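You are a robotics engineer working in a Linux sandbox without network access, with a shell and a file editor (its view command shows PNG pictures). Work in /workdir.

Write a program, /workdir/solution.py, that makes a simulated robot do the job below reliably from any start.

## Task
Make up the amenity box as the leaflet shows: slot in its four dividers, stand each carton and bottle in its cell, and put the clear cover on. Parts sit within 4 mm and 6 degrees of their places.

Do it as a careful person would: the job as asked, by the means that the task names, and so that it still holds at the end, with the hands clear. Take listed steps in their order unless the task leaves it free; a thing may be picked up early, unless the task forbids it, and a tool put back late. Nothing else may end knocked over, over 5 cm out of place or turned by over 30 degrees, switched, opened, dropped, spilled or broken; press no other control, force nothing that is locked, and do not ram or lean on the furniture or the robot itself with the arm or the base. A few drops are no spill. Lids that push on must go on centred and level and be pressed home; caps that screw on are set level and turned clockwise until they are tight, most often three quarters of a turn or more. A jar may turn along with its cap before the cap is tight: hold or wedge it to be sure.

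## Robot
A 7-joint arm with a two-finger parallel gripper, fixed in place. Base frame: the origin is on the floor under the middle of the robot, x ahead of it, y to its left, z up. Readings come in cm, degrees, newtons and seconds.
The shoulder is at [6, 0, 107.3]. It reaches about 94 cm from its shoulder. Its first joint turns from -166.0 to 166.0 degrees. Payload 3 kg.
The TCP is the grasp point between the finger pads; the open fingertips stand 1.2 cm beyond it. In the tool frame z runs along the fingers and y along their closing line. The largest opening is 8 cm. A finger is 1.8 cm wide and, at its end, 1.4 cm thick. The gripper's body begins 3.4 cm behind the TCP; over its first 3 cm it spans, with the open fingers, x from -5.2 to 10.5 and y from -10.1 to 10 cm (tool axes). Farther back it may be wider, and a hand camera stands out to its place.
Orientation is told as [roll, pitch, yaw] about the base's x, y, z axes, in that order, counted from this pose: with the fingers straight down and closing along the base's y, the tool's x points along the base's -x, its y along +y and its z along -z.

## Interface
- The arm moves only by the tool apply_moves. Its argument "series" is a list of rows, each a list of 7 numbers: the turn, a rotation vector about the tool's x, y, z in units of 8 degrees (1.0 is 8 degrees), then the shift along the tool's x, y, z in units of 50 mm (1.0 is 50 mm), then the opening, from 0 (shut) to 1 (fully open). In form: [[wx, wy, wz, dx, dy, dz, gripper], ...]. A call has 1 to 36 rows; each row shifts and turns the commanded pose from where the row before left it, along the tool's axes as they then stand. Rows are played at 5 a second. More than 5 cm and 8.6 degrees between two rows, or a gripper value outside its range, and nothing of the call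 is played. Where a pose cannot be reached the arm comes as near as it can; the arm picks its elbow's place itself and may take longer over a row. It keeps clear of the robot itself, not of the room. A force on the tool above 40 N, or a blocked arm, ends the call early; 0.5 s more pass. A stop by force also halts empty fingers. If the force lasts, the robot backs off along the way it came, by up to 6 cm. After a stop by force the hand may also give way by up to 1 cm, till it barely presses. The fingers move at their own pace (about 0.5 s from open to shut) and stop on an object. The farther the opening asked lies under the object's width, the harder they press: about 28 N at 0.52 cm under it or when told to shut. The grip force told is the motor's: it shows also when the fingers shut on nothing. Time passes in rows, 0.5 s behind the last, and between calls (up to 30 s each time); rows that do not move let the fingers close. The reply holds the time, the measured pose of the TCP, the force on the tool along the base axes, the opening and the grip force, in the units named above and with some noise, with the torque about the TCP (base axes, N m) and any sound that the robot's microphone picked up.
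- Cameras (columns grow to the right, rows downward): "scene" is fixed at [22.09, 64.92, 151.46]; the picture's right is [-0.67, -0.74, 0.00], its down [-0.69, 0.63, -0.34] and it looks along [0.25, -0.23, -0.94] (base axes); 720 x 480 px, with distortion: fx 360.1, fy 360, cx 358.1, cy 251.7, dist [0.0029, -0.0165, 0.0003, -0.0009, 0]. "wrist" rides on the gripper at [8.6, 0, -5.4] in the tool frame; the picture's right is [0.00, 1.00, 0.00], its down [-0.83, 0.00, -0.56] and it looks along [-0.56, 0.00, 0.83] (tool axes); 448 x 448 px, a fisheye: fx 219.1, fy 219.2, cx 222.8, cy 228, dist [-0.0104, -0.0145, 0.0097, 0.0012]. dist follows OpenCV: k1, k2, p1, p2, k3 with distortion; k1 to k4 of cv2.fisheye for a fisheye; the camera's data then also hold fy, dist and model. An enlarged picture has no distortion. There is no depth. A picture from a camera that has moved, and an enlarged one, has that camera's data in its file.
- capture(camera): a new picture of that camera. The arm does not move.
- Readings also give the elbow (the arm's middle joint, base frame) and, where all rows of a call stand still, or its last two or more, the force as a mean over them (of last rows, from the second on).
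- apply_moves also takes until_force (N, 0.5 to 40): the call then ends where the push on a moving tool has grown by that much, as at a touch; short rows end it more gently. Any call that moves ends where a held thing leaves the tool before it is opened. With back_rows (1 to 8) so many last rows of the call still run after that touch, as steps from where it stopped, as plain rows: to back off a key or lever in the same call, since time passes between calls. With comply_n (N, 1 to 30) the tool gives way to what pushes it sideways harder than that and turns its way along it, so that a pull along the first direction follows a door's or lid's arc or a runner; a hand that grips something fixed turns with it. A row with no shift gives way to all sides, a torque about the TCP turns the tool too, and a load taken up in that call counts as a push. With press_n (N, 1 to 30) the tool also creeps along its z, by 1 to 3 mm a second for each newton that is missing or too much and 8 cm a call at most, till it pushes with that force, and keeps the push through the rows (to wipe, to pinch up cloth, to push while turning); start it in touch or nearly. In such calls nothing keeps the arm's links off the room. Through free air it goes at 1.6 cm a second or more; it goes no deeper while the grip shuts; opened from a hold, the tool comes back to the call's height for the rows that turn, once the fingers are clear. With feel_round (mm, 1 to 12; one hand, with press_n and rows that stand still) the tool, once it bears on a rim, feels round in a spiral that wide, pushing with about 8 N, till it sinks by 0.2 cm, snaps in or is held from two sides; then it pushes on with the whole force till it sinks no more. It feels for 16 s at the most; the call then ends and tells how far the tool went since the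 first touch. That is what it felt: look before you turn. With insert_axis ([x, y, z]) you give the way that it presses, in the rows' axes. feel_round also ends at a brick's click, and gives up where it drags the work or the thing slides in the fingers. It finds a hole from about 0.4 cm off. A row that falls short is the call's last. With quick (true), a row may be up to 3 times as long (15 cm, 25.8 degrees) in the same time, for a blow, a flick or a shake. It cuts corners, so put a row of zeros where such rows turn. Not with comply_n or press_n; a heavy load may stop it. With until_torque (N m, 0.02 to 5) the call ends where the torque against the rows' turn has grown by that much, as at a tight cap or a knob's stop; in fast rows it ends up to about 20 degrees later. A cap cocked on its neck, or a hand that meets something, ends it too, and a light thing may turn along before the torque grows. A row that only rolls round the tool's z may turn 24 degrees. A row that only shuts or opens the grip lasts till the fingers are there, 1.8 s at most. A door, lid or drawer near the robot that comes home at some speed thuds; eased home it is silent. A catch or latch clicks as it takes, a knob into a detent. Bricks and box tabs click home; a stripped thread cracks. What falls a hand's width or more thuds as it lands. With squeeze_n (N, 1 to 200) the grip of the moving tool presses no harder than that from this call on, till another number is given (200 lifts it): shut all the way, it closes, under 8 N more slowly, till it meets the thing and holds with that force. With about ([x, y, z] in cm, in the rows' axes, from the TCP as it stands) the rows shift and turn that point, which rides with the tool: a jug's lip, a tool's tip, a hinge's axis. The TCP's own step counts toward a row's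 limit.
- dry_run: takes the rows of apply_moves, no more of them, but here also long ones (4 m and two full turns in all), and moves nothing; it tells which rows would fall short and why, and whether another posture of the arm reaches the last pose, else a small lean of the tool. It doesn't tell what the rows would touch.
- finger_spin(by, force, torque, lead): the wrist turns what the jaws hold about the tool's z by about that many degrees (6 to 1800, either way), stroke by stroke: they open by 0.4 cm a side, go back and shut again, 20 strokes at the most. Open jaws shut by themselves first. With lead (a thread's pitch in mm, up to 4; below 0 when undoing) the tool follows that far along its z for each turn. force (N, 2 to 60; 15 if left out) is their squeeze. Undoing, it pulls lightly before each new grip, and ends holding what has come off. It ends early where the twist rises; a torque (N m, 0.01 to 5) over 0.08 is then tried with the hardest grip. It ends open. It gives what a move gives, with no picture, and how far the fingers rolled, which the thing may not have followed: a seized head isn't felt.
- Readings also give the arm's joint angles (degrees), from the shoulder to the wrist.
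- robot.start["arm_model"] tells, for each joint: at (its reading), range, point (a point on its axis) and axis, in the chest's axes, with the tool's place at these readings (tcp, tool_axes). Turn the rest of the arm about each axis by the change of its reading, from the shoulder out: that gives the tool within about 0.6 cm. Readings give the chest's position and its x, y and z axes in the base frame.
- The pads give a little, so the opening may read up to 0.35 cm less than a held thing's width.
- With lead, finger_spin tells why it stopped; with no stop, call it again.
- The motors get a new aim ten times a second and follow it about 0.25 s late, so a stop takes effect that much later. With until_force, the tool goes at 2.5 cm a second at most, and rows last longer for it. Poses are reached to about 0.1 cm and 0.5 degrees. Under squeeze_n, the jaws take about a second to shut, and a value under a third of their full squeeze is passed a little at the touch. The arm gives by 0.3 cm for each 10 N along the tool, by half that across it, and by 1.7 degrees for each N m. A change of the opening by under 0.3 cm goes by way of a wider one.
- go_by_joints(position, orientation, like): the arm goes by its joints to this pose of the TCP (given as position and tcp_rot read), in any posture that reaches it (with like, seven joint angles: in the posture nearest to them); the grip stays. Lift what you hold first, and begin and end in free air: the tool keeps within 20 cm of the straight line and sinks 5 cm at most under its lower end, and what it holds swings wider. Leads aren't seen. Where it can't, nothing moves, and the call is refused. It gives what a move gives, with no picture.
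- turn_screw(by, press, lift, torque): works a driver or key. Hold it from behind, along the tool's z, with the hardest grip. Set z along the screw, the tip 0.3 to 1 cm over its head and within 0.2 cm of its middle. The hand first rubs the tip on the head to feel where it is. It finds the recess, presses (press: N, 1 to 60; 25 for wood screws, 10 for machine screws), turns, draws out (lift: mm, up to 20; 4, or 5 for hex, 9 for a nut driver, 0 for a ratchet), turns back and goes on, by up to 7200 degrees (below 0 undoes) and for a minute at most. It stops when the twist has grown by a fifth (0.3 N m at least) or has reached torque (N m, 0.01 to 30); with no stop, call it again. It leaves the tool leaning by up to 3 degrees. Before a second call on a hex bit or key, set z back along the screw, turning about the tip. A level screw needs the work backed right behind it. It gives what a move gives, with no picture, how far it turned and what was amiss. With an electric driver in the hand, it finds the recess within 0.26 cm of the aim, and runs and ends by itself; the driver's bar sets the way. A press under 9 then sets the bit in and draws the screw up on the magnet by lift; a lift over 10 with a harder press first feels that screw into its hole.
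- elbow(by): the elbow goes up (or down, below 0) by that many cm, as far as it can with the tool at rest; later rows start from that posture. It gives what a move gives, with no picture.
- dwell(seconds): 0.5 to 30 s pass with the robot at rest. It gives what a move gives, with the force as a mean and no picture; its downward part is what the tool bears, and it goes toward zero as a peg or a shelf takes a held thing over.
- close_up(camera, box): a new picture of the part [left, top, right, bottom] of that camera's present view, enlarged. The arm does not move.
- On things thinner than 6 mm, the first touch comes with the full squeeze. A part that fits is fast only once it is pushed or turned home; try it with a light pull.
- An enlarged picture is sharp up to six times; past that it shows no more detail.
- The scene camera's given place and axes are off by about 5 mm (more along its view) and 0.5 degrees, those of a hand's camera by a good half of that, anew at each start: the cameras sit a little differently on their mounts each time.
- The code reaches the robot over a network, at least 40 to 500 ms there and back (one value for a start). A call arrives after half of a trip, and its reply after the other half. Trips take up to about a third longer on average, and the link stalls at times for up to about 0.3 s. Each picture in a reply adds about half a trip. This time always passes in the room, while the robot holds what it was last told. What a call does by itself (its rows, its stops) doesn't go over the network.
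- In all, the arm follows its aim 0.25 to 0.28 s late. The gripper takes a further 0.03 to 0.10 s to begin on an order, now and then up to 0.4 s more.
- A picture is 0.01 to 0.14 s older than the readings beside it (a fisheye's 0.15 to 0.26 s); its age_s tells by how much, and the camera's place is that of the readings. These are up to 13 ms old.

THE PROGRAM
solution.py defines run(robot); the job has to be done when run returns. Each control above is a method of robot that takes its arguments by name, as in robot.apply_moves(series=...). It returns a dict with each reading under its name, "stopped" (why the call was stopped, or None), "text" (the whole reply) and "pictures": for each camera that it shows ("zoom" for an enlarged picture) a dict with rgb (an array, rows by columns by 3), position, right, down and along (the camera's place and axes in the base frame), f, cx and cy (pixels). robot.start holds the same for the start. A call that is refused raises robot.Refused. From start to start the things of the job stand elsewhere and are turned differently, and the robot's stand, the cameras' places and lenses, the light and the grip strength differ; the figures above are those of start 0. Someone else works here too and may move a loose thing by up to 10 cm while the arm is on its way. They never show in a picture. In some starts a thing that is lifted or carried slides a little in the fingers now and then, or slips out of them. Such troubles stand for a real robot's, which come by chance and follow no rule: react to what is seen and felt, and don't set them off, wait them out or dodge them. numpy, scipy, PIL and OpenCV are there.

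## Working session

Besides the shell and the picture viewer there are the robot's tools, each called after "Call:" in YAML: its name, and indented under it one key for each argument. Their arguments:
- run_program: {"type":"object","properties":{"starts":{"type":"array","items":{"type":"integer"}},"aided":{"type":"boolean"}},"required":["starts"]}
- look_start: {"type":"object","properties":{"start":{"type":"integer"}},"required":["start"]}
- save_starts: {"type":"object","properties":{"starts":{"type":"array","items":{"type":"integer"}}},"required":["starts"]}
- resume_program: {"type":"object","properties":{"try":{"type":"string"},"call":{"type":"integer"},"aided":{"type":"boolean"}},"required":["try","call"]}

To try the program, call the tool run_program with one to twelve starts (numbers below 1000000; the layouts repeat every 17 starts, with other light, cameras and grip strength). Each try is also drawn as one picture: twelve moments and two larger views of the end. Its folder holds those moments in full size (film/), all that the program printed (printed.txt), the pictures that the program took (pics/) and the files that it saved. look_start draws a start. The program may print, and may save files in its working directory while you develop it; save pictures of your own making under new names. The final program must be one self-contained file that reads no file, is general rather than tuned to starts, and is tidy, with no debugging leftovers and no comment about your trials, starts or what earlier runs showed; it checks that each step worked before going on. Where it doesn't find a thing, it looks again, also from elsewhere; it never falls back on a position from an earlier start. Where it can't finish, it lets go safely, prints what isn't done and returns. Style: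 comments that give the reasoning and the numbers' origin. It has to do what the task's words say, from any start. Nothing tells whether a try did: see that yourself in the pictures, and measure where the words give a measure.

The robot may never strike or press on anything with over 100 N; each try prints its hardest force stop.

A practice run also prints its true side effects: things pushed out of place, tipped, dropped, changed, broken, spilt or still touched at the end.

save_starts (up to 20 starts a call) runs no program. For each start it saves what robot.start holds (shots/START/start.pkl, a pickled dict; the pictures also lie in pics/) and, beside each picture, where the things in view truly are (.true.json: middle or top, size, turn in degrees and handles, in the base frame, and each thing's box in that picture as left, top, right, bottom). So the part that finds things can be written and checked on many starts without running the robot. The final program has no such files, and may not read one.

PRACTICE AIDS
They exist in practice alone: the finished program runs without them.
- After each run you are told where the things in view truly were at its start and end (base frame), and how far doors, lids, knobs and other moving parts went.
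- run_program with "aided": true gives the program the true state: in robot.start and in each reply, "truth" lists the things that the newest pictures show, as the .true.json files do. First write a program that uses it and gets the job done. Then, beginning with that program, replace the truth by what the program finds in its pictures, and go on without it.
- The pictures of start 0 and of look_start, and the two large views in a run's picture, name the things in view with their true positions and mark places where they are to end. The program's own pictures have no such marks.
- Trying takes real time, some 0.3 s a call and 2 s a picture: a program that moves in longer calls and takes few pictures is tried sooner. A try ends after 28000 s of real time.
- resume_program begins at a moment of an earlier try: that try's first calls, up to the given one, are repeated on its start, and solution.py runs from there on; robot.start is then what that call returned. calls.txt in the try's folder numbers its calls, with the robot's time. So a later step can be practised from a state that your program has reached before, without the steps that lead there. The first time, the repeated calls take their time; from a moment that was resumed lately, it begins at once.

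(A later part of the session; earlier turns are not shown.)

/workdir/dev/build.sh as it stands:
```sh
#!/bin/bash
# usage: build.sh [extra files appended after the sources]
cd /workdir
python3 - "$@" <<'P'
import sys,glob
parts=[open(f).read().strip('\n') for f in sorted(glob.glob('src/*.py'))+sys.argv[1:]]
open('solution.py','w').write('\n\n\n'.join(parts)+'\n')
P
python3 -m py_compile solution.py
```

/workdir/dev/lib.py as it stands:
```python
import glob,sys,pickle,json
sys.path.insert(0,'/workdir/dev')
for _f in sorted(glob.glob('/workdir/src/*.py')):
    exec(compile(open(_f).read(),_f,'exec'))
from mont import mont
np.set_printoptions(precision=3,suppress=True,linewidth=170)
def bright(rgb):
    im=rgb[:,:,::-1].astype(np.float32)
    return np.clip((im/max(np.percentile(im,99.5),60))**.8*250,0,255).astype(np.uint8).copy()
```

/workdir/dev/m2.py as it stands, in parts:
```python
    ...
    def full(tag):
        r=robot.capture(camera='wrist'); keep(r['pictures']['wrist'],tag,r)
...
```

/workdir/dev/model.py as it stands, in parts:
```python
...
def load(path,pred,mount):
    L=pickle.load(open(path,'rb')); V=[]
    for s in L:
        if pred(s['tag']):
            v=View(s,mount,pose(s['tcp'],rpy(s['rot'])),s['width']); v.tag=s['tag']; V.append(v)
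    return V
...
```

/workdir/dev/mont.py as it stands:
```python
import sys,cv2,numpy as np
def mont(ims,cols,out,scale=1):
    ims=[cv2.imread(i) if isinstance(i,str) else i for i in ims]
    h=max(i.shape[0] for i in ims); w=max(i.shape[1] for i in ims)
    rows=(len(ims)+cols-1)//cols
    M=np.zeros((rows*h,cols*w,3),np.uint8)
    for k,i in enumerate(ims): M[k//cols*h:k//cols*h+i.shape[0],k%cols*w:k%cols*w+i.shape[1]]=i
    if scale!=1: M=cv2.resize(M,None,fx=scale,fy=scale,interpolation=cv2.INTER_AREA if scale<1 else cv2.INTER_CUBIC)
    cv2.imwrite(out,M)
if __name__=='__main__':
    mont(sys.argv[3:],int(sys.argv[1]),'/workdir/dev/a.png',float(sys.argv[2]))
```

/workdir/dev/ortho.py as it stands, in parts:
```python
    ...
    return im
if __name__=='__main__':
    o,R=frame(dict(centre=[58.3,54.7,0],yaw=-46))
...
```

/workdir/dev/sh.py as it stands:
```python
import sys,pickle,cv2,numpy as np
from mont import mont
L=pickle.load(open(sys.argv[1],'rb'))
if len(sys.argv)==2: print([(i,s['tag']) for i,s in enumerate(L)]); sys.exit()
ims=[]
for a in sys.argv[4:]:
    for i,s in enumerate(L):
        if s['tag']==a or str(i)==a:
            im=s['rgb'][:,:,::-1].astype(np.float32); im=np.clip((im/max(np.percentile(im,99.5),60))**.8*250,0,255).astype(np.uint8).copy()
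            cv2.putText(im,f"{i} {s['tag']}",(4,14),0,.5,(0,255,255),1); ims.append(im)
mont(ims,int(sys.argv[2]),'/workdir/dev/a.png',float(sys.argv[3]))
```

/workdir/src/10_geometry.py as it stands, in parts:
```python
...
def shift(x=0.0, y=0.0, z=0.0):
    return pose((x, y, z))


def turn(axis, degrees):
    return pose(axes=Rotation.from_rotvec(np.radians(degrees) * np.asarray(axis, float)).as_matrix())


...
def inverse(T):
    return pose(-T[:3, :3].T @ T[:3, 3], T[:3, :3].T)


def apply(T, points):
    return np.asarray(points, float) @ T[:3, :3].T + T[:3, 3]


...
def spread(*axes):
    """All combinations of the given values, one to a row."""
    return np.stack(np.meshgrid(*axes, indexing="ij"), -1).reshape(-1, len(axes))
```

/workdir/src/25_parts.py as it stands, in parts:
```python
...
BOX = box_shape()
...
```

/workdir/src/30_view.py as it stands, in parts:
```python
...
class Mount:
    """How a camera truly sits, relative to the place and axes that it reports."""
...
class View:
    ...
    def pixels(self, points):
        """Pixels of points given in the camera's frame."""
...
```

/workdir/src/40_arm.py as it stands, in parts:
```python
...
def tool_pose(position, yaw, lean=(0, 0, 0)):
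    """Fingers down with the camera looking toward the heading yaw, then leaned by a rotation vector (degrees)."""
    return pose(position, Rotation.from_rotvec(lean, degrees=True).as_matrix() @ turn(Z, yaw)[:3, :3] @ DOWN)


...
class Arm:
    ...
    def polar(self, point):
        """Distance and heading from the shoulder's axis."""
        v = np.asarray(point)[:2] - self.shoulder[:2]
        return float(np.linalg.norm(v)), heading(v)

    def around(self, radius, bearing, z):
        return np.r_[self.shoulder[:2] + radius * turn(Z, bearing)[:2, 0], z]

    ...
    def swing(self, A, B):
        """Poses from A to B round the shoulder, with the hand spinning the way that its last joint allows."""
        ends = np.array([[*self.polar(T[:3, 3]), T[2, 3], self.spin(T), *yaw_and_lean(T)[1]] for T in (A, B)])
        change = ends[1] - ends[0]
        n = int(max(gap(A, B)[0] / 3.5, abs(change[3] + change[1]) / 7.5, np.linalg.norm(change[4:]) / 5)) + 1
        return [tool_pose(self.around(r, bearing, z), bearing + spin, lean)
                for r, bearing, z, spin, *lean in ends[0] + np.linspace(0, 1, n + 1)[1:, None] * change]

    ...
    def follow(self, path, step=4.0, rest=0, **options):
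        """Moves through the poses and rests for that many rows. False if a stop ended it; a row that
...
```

View /workdir/start0/pics/000_scene.png

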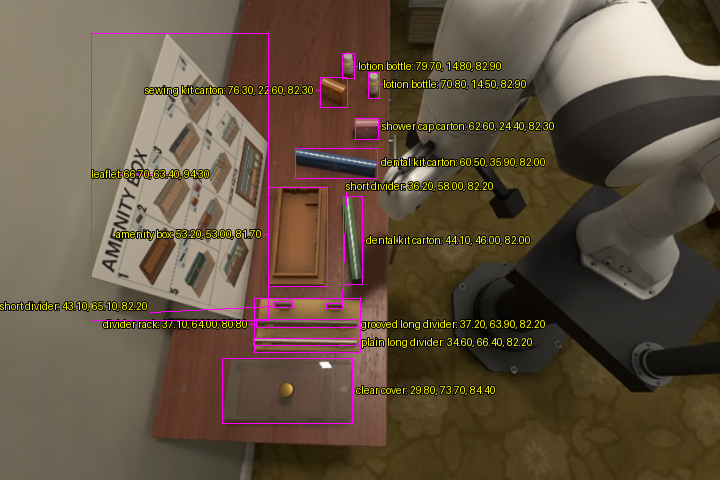

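```bash
cd /workdir && cat dev/t5.py dev/t6.py; python3 - <<'P'
import pickle,json,glob
t=pickle.load(open('runs/009_start17/truth.pkl','rb'))
for x in t: print(x)
s=pickle.load(open('shots/0/start.pkl','rb'))
print({k:(v if k not in('pictures',) else list(v)) for k,v in s.items()})
P
cd dev && python3 sh.py ../runs/009_start17/shots.pkl
```

```text
from model import *
ims=[]
for s in (18,21,26):
    L=pickle.load(open(f'/workdir/runs/009_start{s}/shots.pkl','rb'))
    ims+=[x['rgb'][:,:,::-1] for x in L if x['tag'] in('survey1','surveyzoom0','surveyzoom1','surveyzoom2')]
mont(ims,4,'a.png',.9)
from model import *
ims=[]
for s in (17,18,20,21,23,26):
    m,V,by=data(s); B=calib(m,V,by); u=untwist(m.fix)
    print(s,B[:3,3],round(heading(B[:3,0]),2),by('amenity box')[0]['centre'],by('amenity box')[0]['yaw'],u[:3],np.degrees(u[3:]),untwist(inverse(V['box0'].hand)@V['box0'].pose)[:3])
    if s in(17,23):
        for k in range(2): ims.append(draw(V[f'clear cover0_{k}'],[(COVER,fr(by('clear cover')[0]))]))
        ims.append(draw(V['lotion bottle0_0'],[(BOTTLE,fr(by('lotion bottle')[0]))]))
        if s==17: ims.append(draw(V['shower cap carton0_1'],[(SHOWER_CAP,fr(by('shower cap carton')[0]))]))
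        else:
            t=by('leaflet')[0]; ims.append(draw(V['survey1'],[(LEAFLET,fr(t)@shift(y=-7.25)@turn(X,-15))]))
mont(ims,4,'a.png',.9)
{'name': 'amenity box', 'centre': [53.2, 53.0, 81.7], 'size': [22.8, 11.2, 3.4], 'yaw': -43.0, 'tilt': 0, 'foot_top_z': [80.0, 83.4]}
{'name': 'plain long divider', 'centre': [34.6, 66.4, 82.2], 'size': [19.1, 0.4, 3.2], 'yaw': 46.0, 'tilt': 0, 'foot_top_z': [80.6, 83.8]}
{'name': 'grooved long divider', 'centre': [37.2, 63.9, 82.2], 'size': [19.1, 0.7, 3.2], 'yaw': 46.0, 'tilt': 0, 'foot_top_z': [80.6, 83.8]}
{'name': 'short divider', 'centre': [36.2, 58.0, 82.2], 'size': [3.0, 0.4, 3.2], 'yaw': 46.0, 'tilt': 0, 'foot_top_z': [80.6, 83.8]}
{'name': 'short divider', 'centre': [43.1, 65.1, 82.2], 'size': [3.0, 0.4, 3.2], 'yaw': 46.0, 'tilt': 0, 'foot_top_z': [80.6, 83.8]}
{'name': 'dental kit carton', 'centre': [60.5, 35.9, 82.0], 'size': [18.3, 1.8, 4.0], 'yaw': -144.0, 'tilt': 0, 'foot_top_z': [80.0, 84.0]}
{'name': 'dental kit carton', 'centre': [44.1, 46.0, 82.0], 'size': [18.3, 1.8, 4.0], 'yaw': -36.0, 'tilt': 0, 'foot_top_z': [80.0, 84.0]}
{'name': 'shower cap carton', 'centre': [62.6, 24.4, 82.3], 'size': [5.5, 2.3, 4.6], 'yaw': -132.0, 'tilt': 0, 'foot_top_z': [80.0, 84.6]}
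{'name': 'sewing kit carton', 'centre': [76.3, 22.6, 82.3], 'size': [6.1, 2.3, 4.6], 'yaw': -163.0, 'tilt': 0, 'foot_top_z': [80.0, 84.6]}
{'name': 'lotion bottle', 'centre': [79.7, 14.8, 82.9], 'size': [2.6, 2.6, 5.9], 'yaw': -46.0, 'tilt': 0, 'foot_top_z': [80.0, 85.9]}
{'name': 'lotion bottle', 'centre': [70.8, 14.5, 82.9], 'size': [2.6, 2.6, 5.9], 'yaw': -97.0, 'tilt': 0, 'foot_top_z': [80.0, 85.9]}
{'name': 'clear cover', 'centre': [29.8, 73.7, 84.4], 'size': [21.2, 10.0, 8.8], 'yaw': 46.0, 'tilt': 0, 'foot_top_z': [80.0, 88.8]}
{'name': 'leaflet', 'centre': [66.7, 63.4, 94.3], 'size': [42.0, 14.5, 28.7], 'yaw': -45.0, 'tilt': 0, 'foot_top_z': [80.0, 108.7]}
{'name': 'divider rack', 'centre': [37.1, 64.0, 80.8], 'size': [10.0, 20.0, 1.6], 'yaw': -44.0, 'tilt': 0, 'foot_top_z': [80.0, 81.6]}
{'name': 'top amenity cupboard drawer', 'centre': [71.0, 28.6, 63.0], 'handles': [[59.0, 16.6, 66.0]], 'moves': 'slides', 'axis': [-0.71, -0.71, 0.0], 'now': 0.0, 'shut_open': [0.0, 30.8]}
{'stopped': None, 'text': 'clock: 0.0\nposition: [34.14, 39.16, 108.8]\ntcp_rot: [0.0, 0.0, 0.0]\ncontact_force: [0.5, 0.5, 0.7]\ntorque: [-0.02, -0.02, 0.03]\ngripper_width: 7.99\ngripper_force: 0.0\njoint angles: [54.1, -11.9, 0.1, 129.4, 0.0, 62.5, 54.2]\nelbow: [6.86, 1.37, 140.13]\nchest position: [0.02, -0.0, 107.29]\nchest axes: [[1.0, 0.0002, 0.0], [-0.0002, 1.0, 0.0], [0.0, 0.0, 1.0]]', 'clock': 0.0, 'position': [34.14, 39.16, 108.8], 'tcp_rot': [0.0, 0.0, 0.0], 'contact_force': [0.5, 0.5, 0.7], 'torque': [-0.02, -0.02, 0.03], 'gripper_width': 7.99, 'gripper_force': 0.0, 'joint angles': [54.1, -11.9, 0.1, 129.4, 0.0, 62.5, 54.2], 'elbow': [6.86, 1.37, 140.13], 'chest position': [0.02, -0.0, 107.29], 'chest axes': [[1.0, 0.0002, 0.0], [-0.0002, 1.0, 0.0], [0.0, 0.0, 1.0]], 'pictures': ['scene',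 'wrist'], 'arm_model': {'at': [54.14, -11.9, 0.13, 129.43, 0.03, 62.46, 54.25], 'range': [[-164.0, 164.0], [-99.0, 99.0], [-164.0, 164.0], [6.0, 174.0], [-164.0, 164.0], [-33.0, 179.0], [-209.0, 119.0]], 'point': [[6.0, 0.0, 0.0], [6.0, 0.0, 0.0], [2.18, -5.28, 30.92], [6.9, 1.27, 32.62], [29.01, 32.01, 22.19], [29.01, 32.01, 22.19], [34.15, 39.15, 11.49]], 'axis': [[0.0, 0.0, 1.0], [-0.8105, 0.5858, 0.0], [-0.1208, -0.1672, 0.9785], [-0.8118, 0.584, -0.0005], [0.518, 0.7197, -0.4622], [-0.8117, 0.5841, -0.0001], [0.0001, 0.0001, -1.0]], 'slides': [False, False, False, False, False, False, False], 'tcp': [34.15, 39.15, 1.49], 'tool_axes': [[-1.0, -0.0002, -0.0001], [-0.0002, 1.0, 0.0001], [0.0001, 0.0001, -1.0]]}}
[(0, 'scene'), (1, 'survey0'), (2, 'surveyzoom0'), (3, 'survey1'), (4, 'surveyzoom1'), (5, 'survey2'), (6, 'surveyzoom2'), (7, 'box0'), (8, 'box1'), (9, 'box2'), (10, 'fingers8'), (11, 'fingers2'), (12, 'divider rack0_0'), (13, 'full divider rack0'), (14, 'divider rack0_1'), (15, 'clear cover0_0'), (16, 'full clear cover0'), (17, 'clear cover0_1'), (18, 'dental kit carton0_0'), (19, 'full dental kit carton0'), (20, 'dental kit carton0_1'), (21, 'dental kit carton1_0'), (22, 'full dental kit carton1'), (23, 'shower cap carton0_0'), (24, 'full shower cap carton0'), (25, 'shower cap carton0_1'), (26, 'sewing kit carton0_0'), (27, 'full sewing kit carton0'), (28, 'lotion bottle0_0'), (29, 'full lotion bottle0'), (30, 'lotion bottle0_1'), (31, 'lotion bottle1_0'), (32, 'full lotion bottle1')]
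```

```bash
cd /workdir/dev && python3 sh.py ../runs/009_start17/shots.pkl 4 0.9 survey0 survey1 survey2 surveyzoom1 box0 box1 fingers8 fingers2 12 15 17 28
```

```text
(no output)
```

View /workdir/dev/a.png

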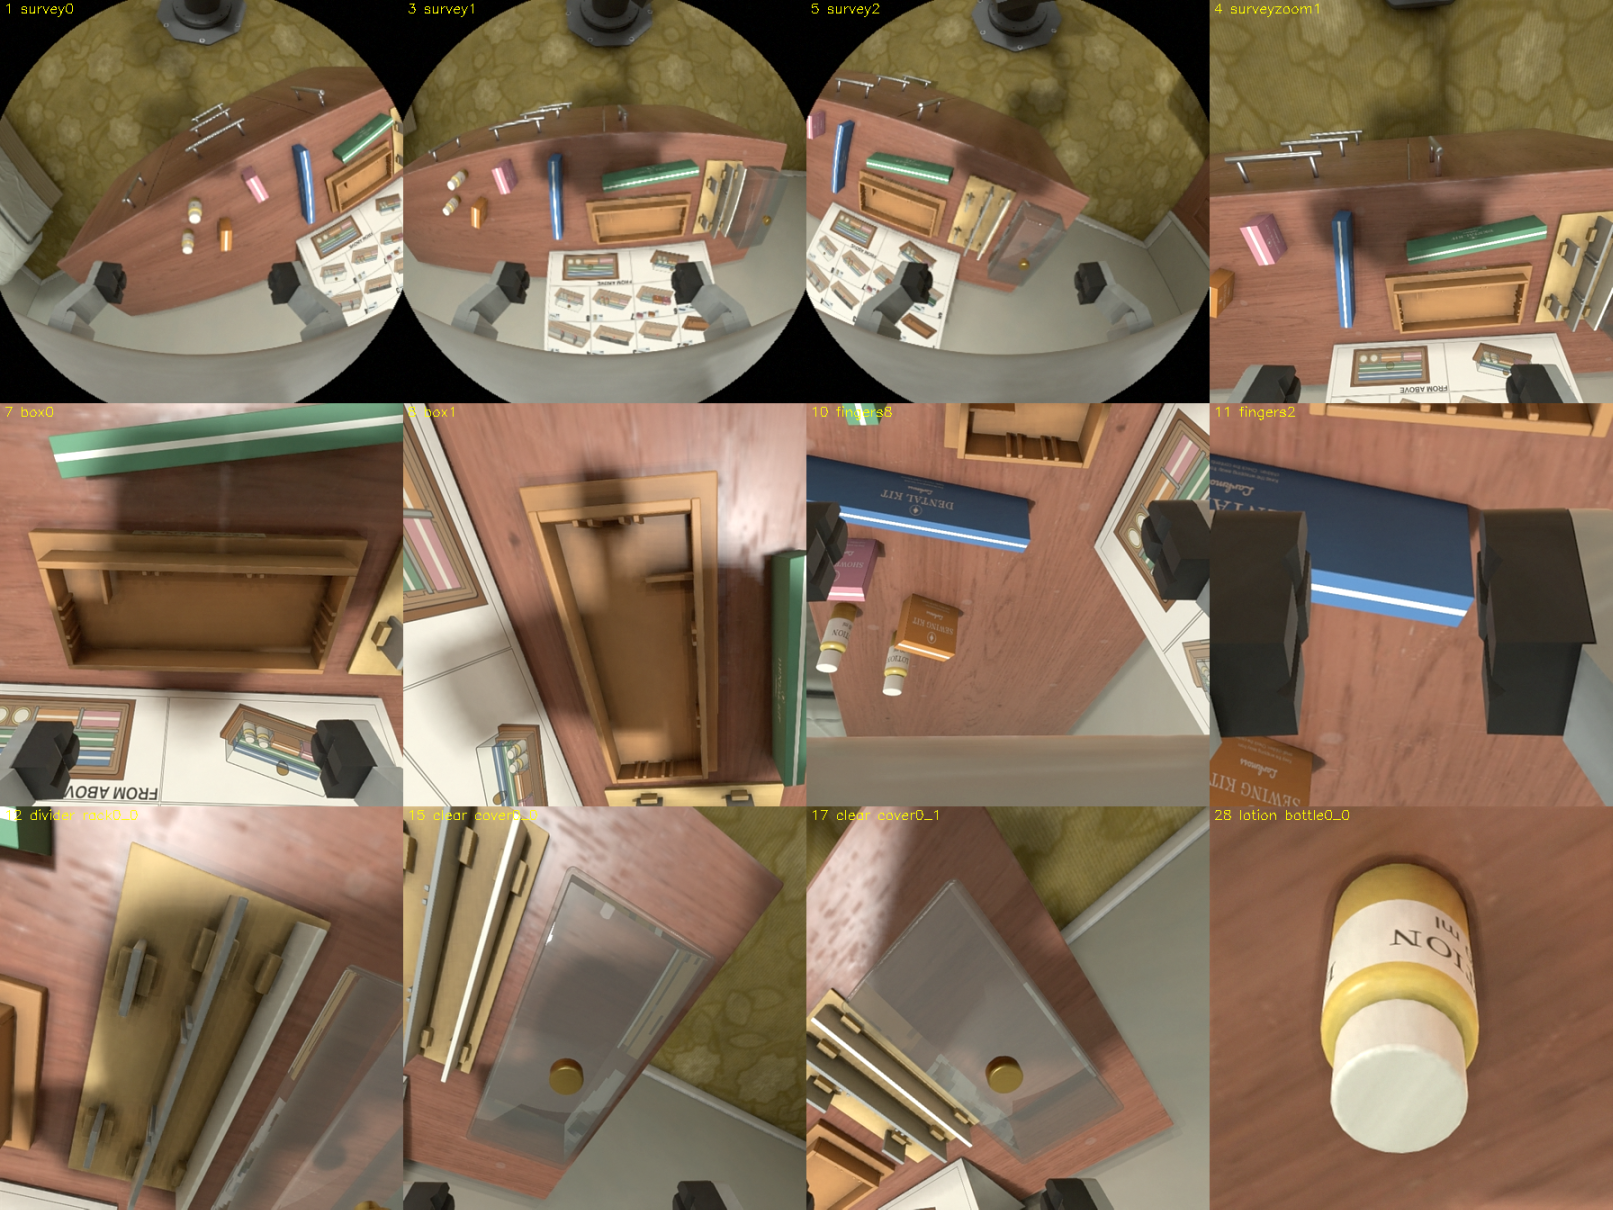

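```bash
cd /workdir/dev && ls ../shots/0 ../shots/0/pics; cat > lay.py <<'P'
from lib import *
def truths(s):
    out={}
    for f in sorted(glob.glob(f'/workdir/shots/{s}/pics/*.true.json')):
        d=json.load(open(f)); L=d['things'] if isinstance(d,dict) and 'things' in d else d
        for t in L:
            if 'size' not in t: continue
            key=(t['name'],round(t['centre'][0]),round(t['centre'][1])); out[key]=t
    return list(out.values())
if __name__=='__main__':
    ims=[]
    for s in range(17):
        L=truths(s); b=[t for t in L if t['name']=='amenity box']
        sg=1 if np.mean([t['centre'][1] for t in L])>0 else -1
        R=turn(Z,-45*sg)[:2,:2]
        im=np.full((230,500,3),255,np.uint8); k=4
        px=lambda p:np.rint(np.c_[250-(p@R.T)[:,1]*k,230-((p@R.T)[:,0]-50)*k]).astype(np.int32)
        for r in(70,80,90):
            a=np.radians(np.arange(-180,181,2)); cv2.polylines(im,[px(np.c_[6+r*np.cos(a),r*np.sin(a)])],False,(200,200,200))
        for t in L:
            c=np.array([[1,1],[1,-1],[-1,-1],[-1,1]])*np.array(t['size'][:2])/2@turn(Z,t['yaw'])[:2,:2].T+t['centre'][:2]
            col={'amenity box':(0,80,160),'leaflet':(0,0,0),'clear cover':(160,160,0),'lotion bottle':(0,180,180),'dental kit carton':(200,0,0),'shower cap carton':(200,0,200),'sewing kit carton':(0,120,255)}.get(t['name'],(100,100,100))
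            cv2.polylines(im,[px(c)],True,col,1,cv2.LINE_AA)
            if t['name']=='amenity box': cv2.line(im,*px(c[1:3]),(0,0,255),2)
        cv2.putText(im,f'{s} n={len(L)}',(4,14),0,.5,(0,0,0)); cv2.rectangle(im,(0,0),(499,229),(0,0,0)); ims.append(im)
    mont(ims,3,'a.png')
P
python3 lay.py
```

```text
../shots/0:
pics
start.pkl

../shots/0/pics:
000_scene.json
000_scene.png
000_scene.true.json
000_wrist.json
000_wrist.png
000_wrist.true.json
```

View /workdir/dev/a.png

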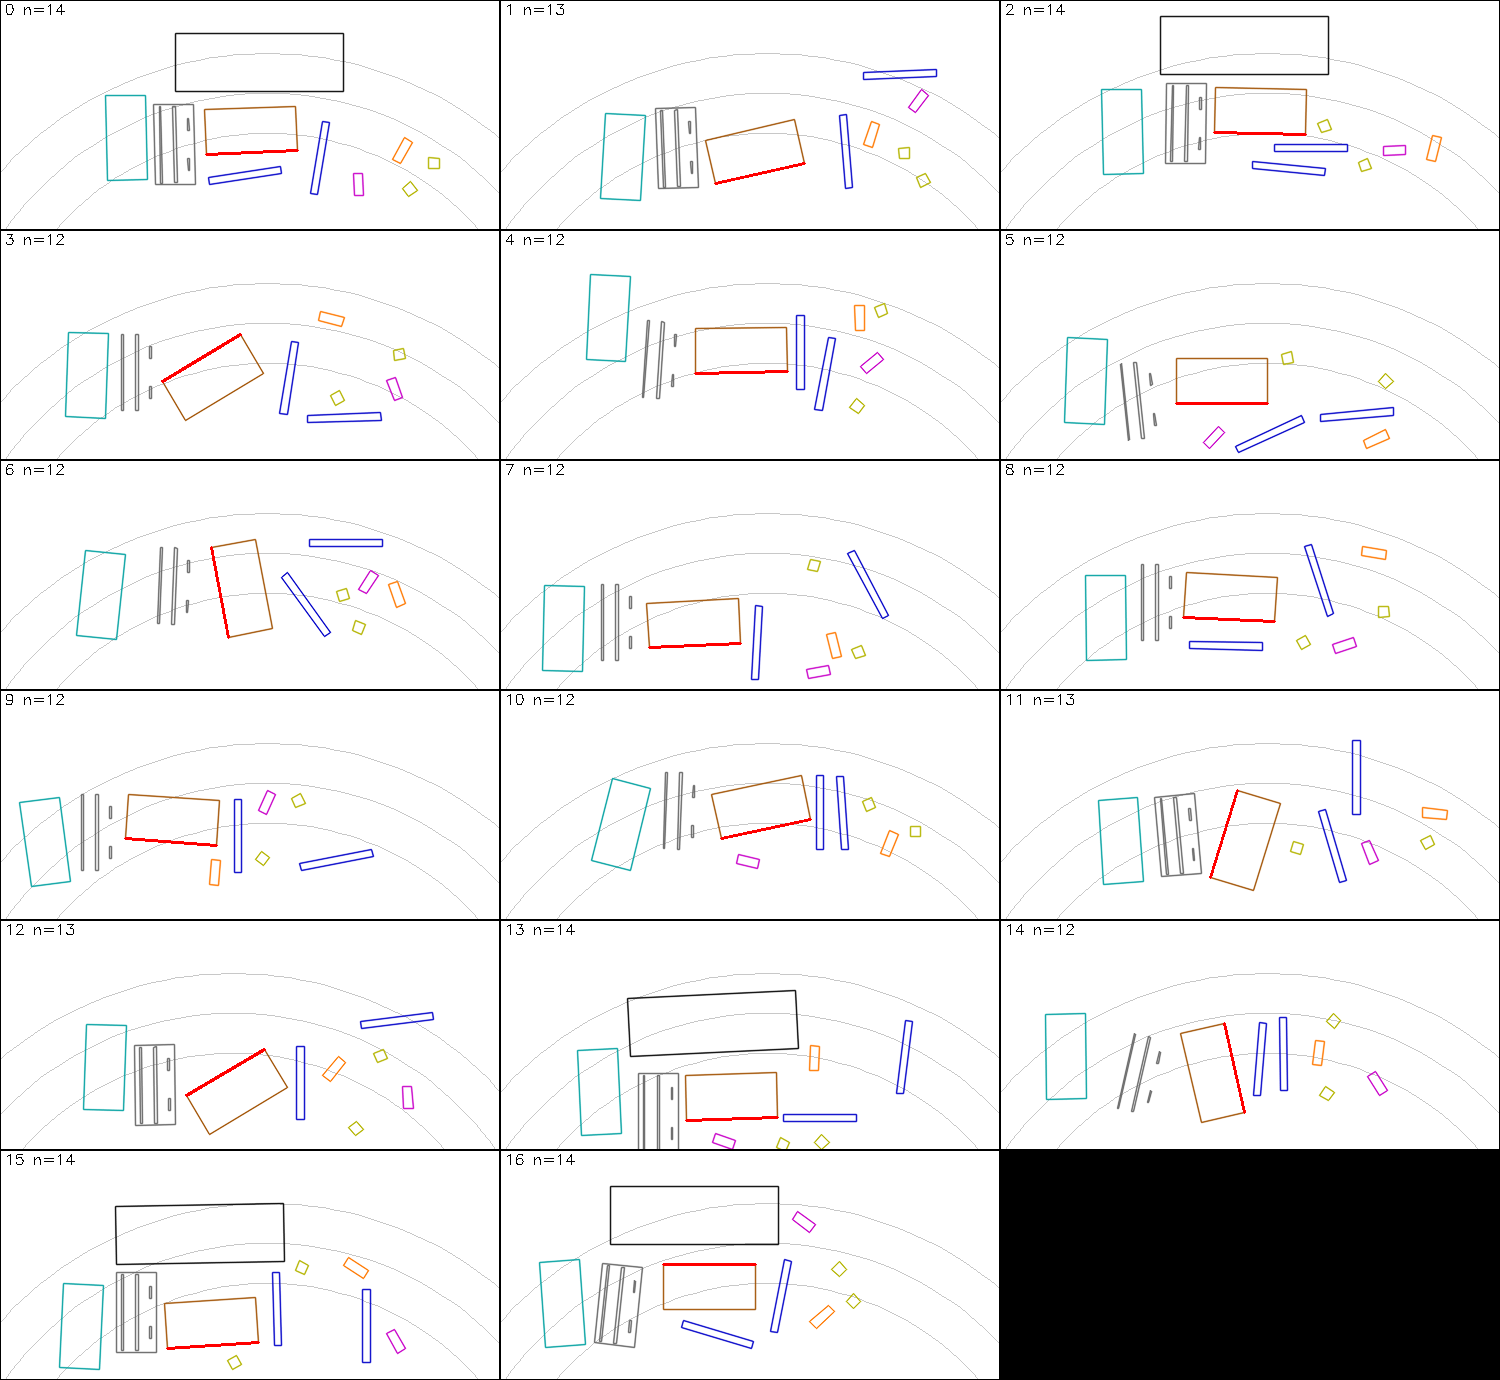

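```bash
cd /workdir/dev && python3 mont.py 4 0.55 $(for s in $(seq 0 15); do echo ../shots/$s/pics/000_scene.png; done) && cp a.png b.png && python3 mont.py 6 0.6 $(for s in $(seq 0 16); do echo ../shots/$s/pics/000_wrist.png; done)
```

```text
(no output)
```

View /workdir/dev/b.png

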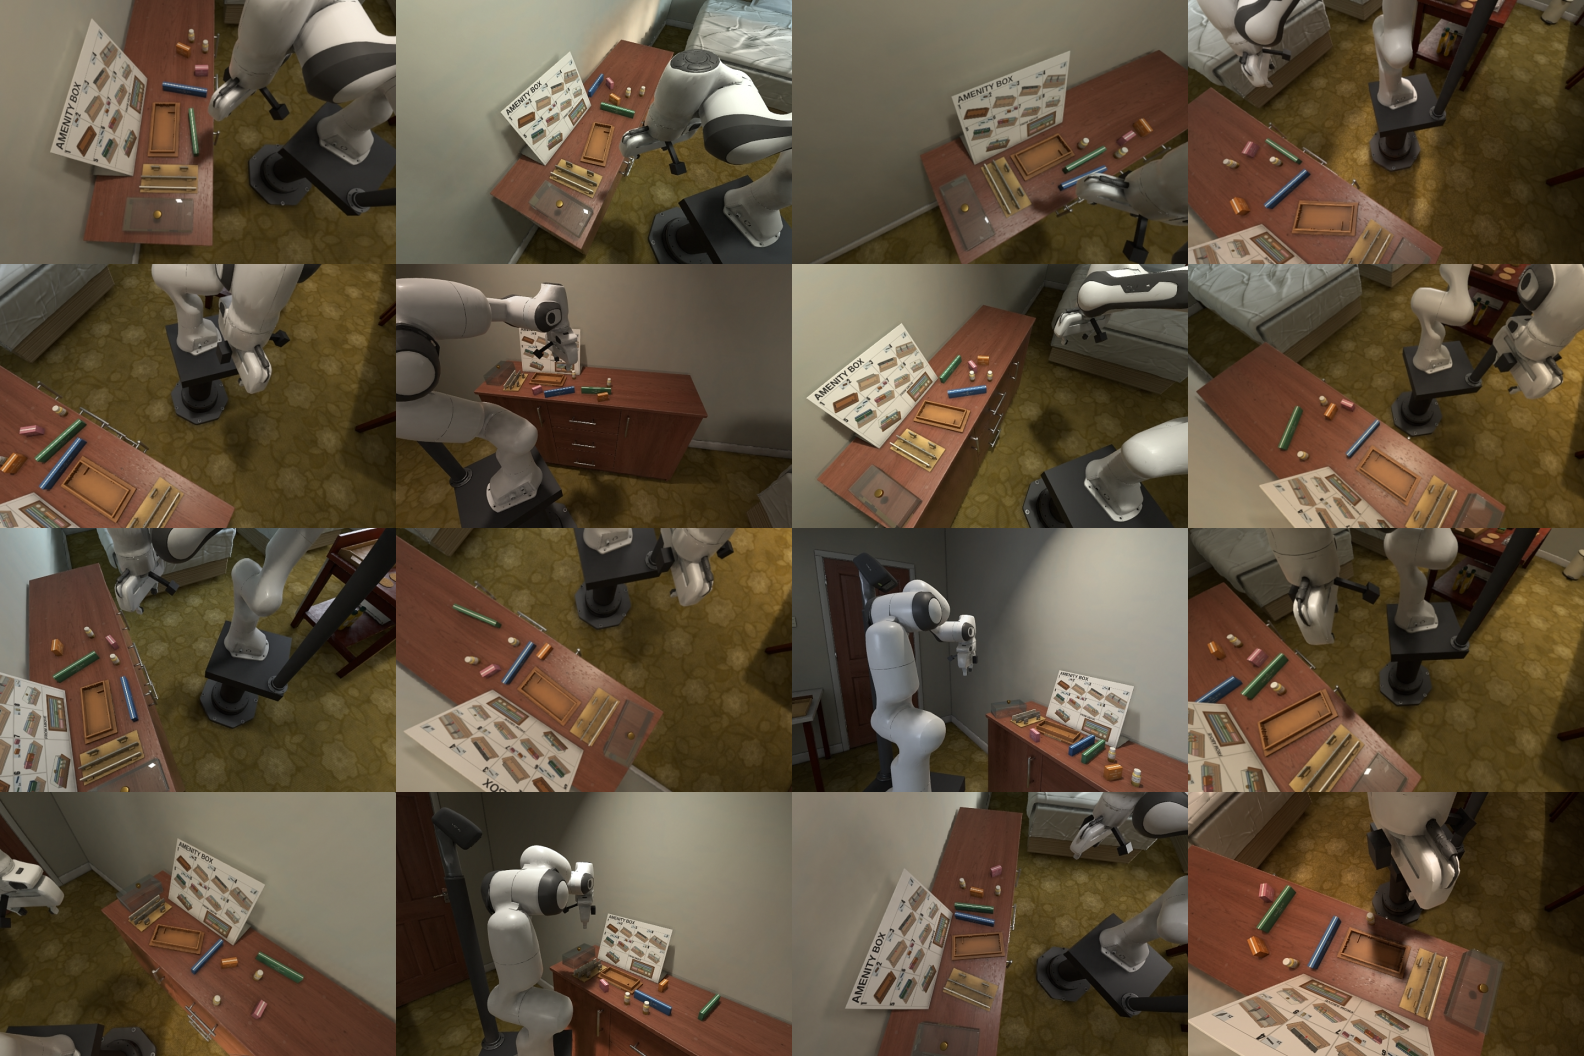

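View /workdir/dev/a.png

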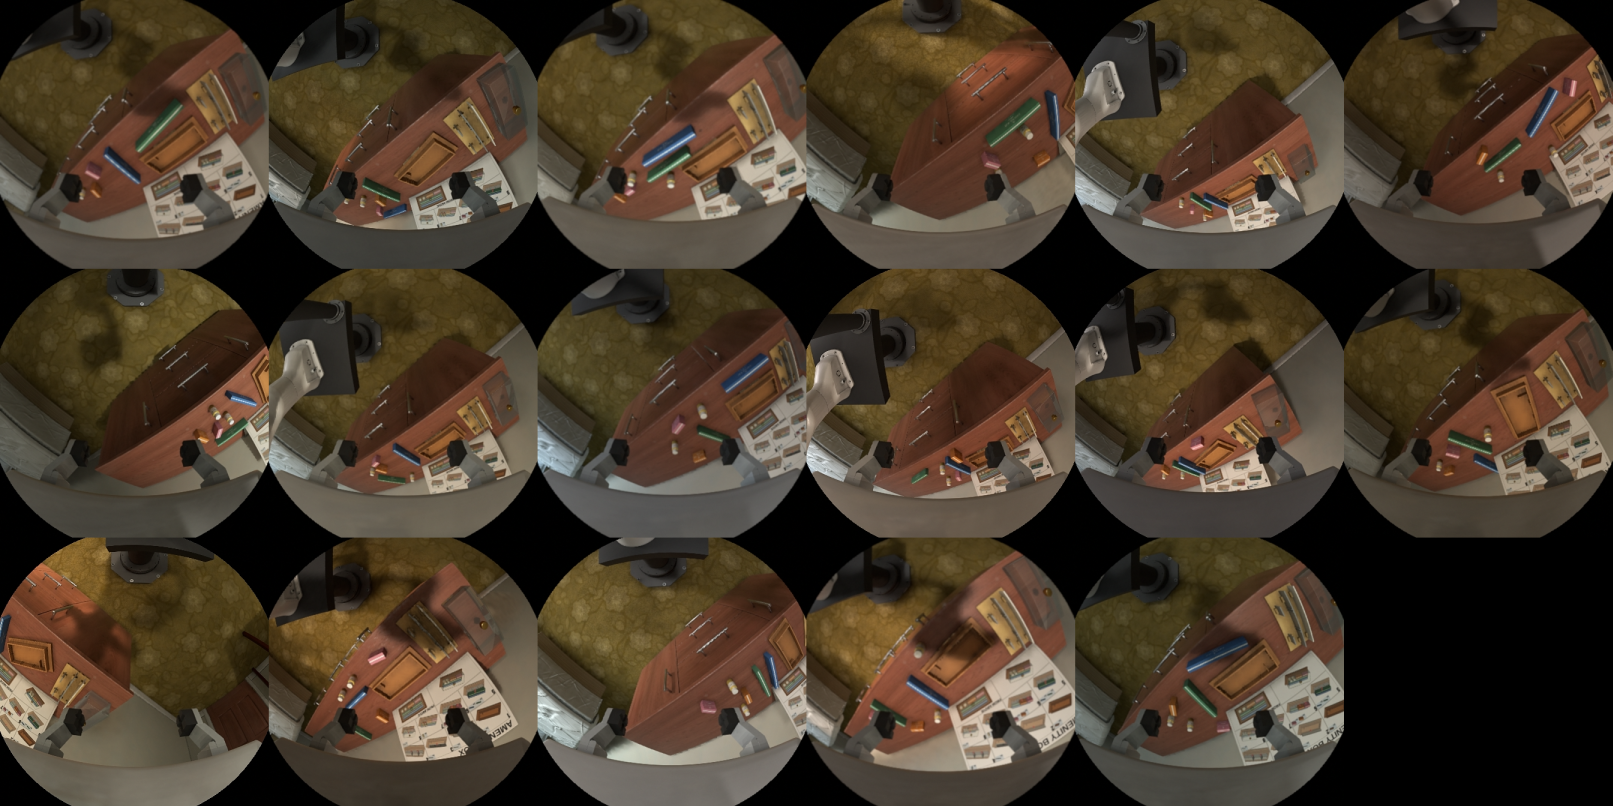

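```bash
cd /workdir && cat > dev/m3.py <<'P'
import pickle
def run(robot):
    a=Arm(robot); log=[]; truth=[]
    def note(r):
        for t in r.get('truth',[]):
            if not any(o['name']==t['name'] and np.linalg.norm(np.array(o['centre'])-t['centre'])<1 for o in truth): truth.append(t)
    note(robot.start)
    w0=View(robot.start['pictures']['wrist'],Mount()); mount=inverse(a.at)@w0.told
    def keep(p,tag,r):
        note(r); log.append(dict(p,tag=tag,tcp=a.reply['position'],rot=a.reply['tcp_rot'],width=a.opening))
    def full(tag):
        r=robot.capture(camera='wrist'); keep(r['pictures']['wrist'],tag,r)
    def crop(box,tag):
        r=robot.close_up(camera='wrist',box=[float(v) for v in box]); keep(r['pictures']['zoom'],tag,r)
    def zoom(P,tag):
        uv=np.clip(w0.pixels(apply(inverse(a.at@mount),P)),30,418); crop([*uv.min(0)-6,*uv.max(0)+6],tag)
    def go(G,z=None):
        A=a.at; z=max(A[2,3],G[2,3],z or 0)
        a.follow([shift(z=z-A[2,3])@A]+a.swing(shift(z=z-A[2,3])@A,shift(z=z-G[2,3])@G)+[G],rest=2)
    fr=lambda t:shift(*t['centre'][:2],80)@turn(Z,t['yaw'])
    by=lambda n:[t for t in truth if t['name']==n]
    B=fr(by('amenity box')[0]); r0,b0=a.polar(B[:3,3])
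    keep(robot.start['pictures']['scene'],'scene',robot.start); keep(robot.start['pictures']['wrist'],'start',robot.start)
    for k,d in enumerate((-36,-18,0,18,36)):
        go(tool_pose(a.around(62,b0+d,116),b0+d)); full(f'survey{k}'); crop([104,60,344,300],f'surveyzoom{k}')
        if k==2: zoom(apply(fr(by('leaflet')[0])@shift(y=-7.25)@turn(X,-15),spread([-21,21],[0],[0,10])),'leaflet')
    side=turn(Z,b0)[:3,1]
    for k,(sp,h,back,lean) in enumerate(((0,16,3,0),(85,16,4,0),(-85,16,4,0),(0,13,8,-25),(180,16,6,-20))):
        go(tool_pose(a.around(r0-back,b0,80+h),b0+sp,side*lean)); zoom(apply(B,BOX.corners),f'box{k}')
    pickle.dump(log,open('shots.pkl','wb')); pickle.dump(truth,open('truth.pkl','wb'))
P
dev/build.sh dev/m3.py
```

```text
(no output)
```

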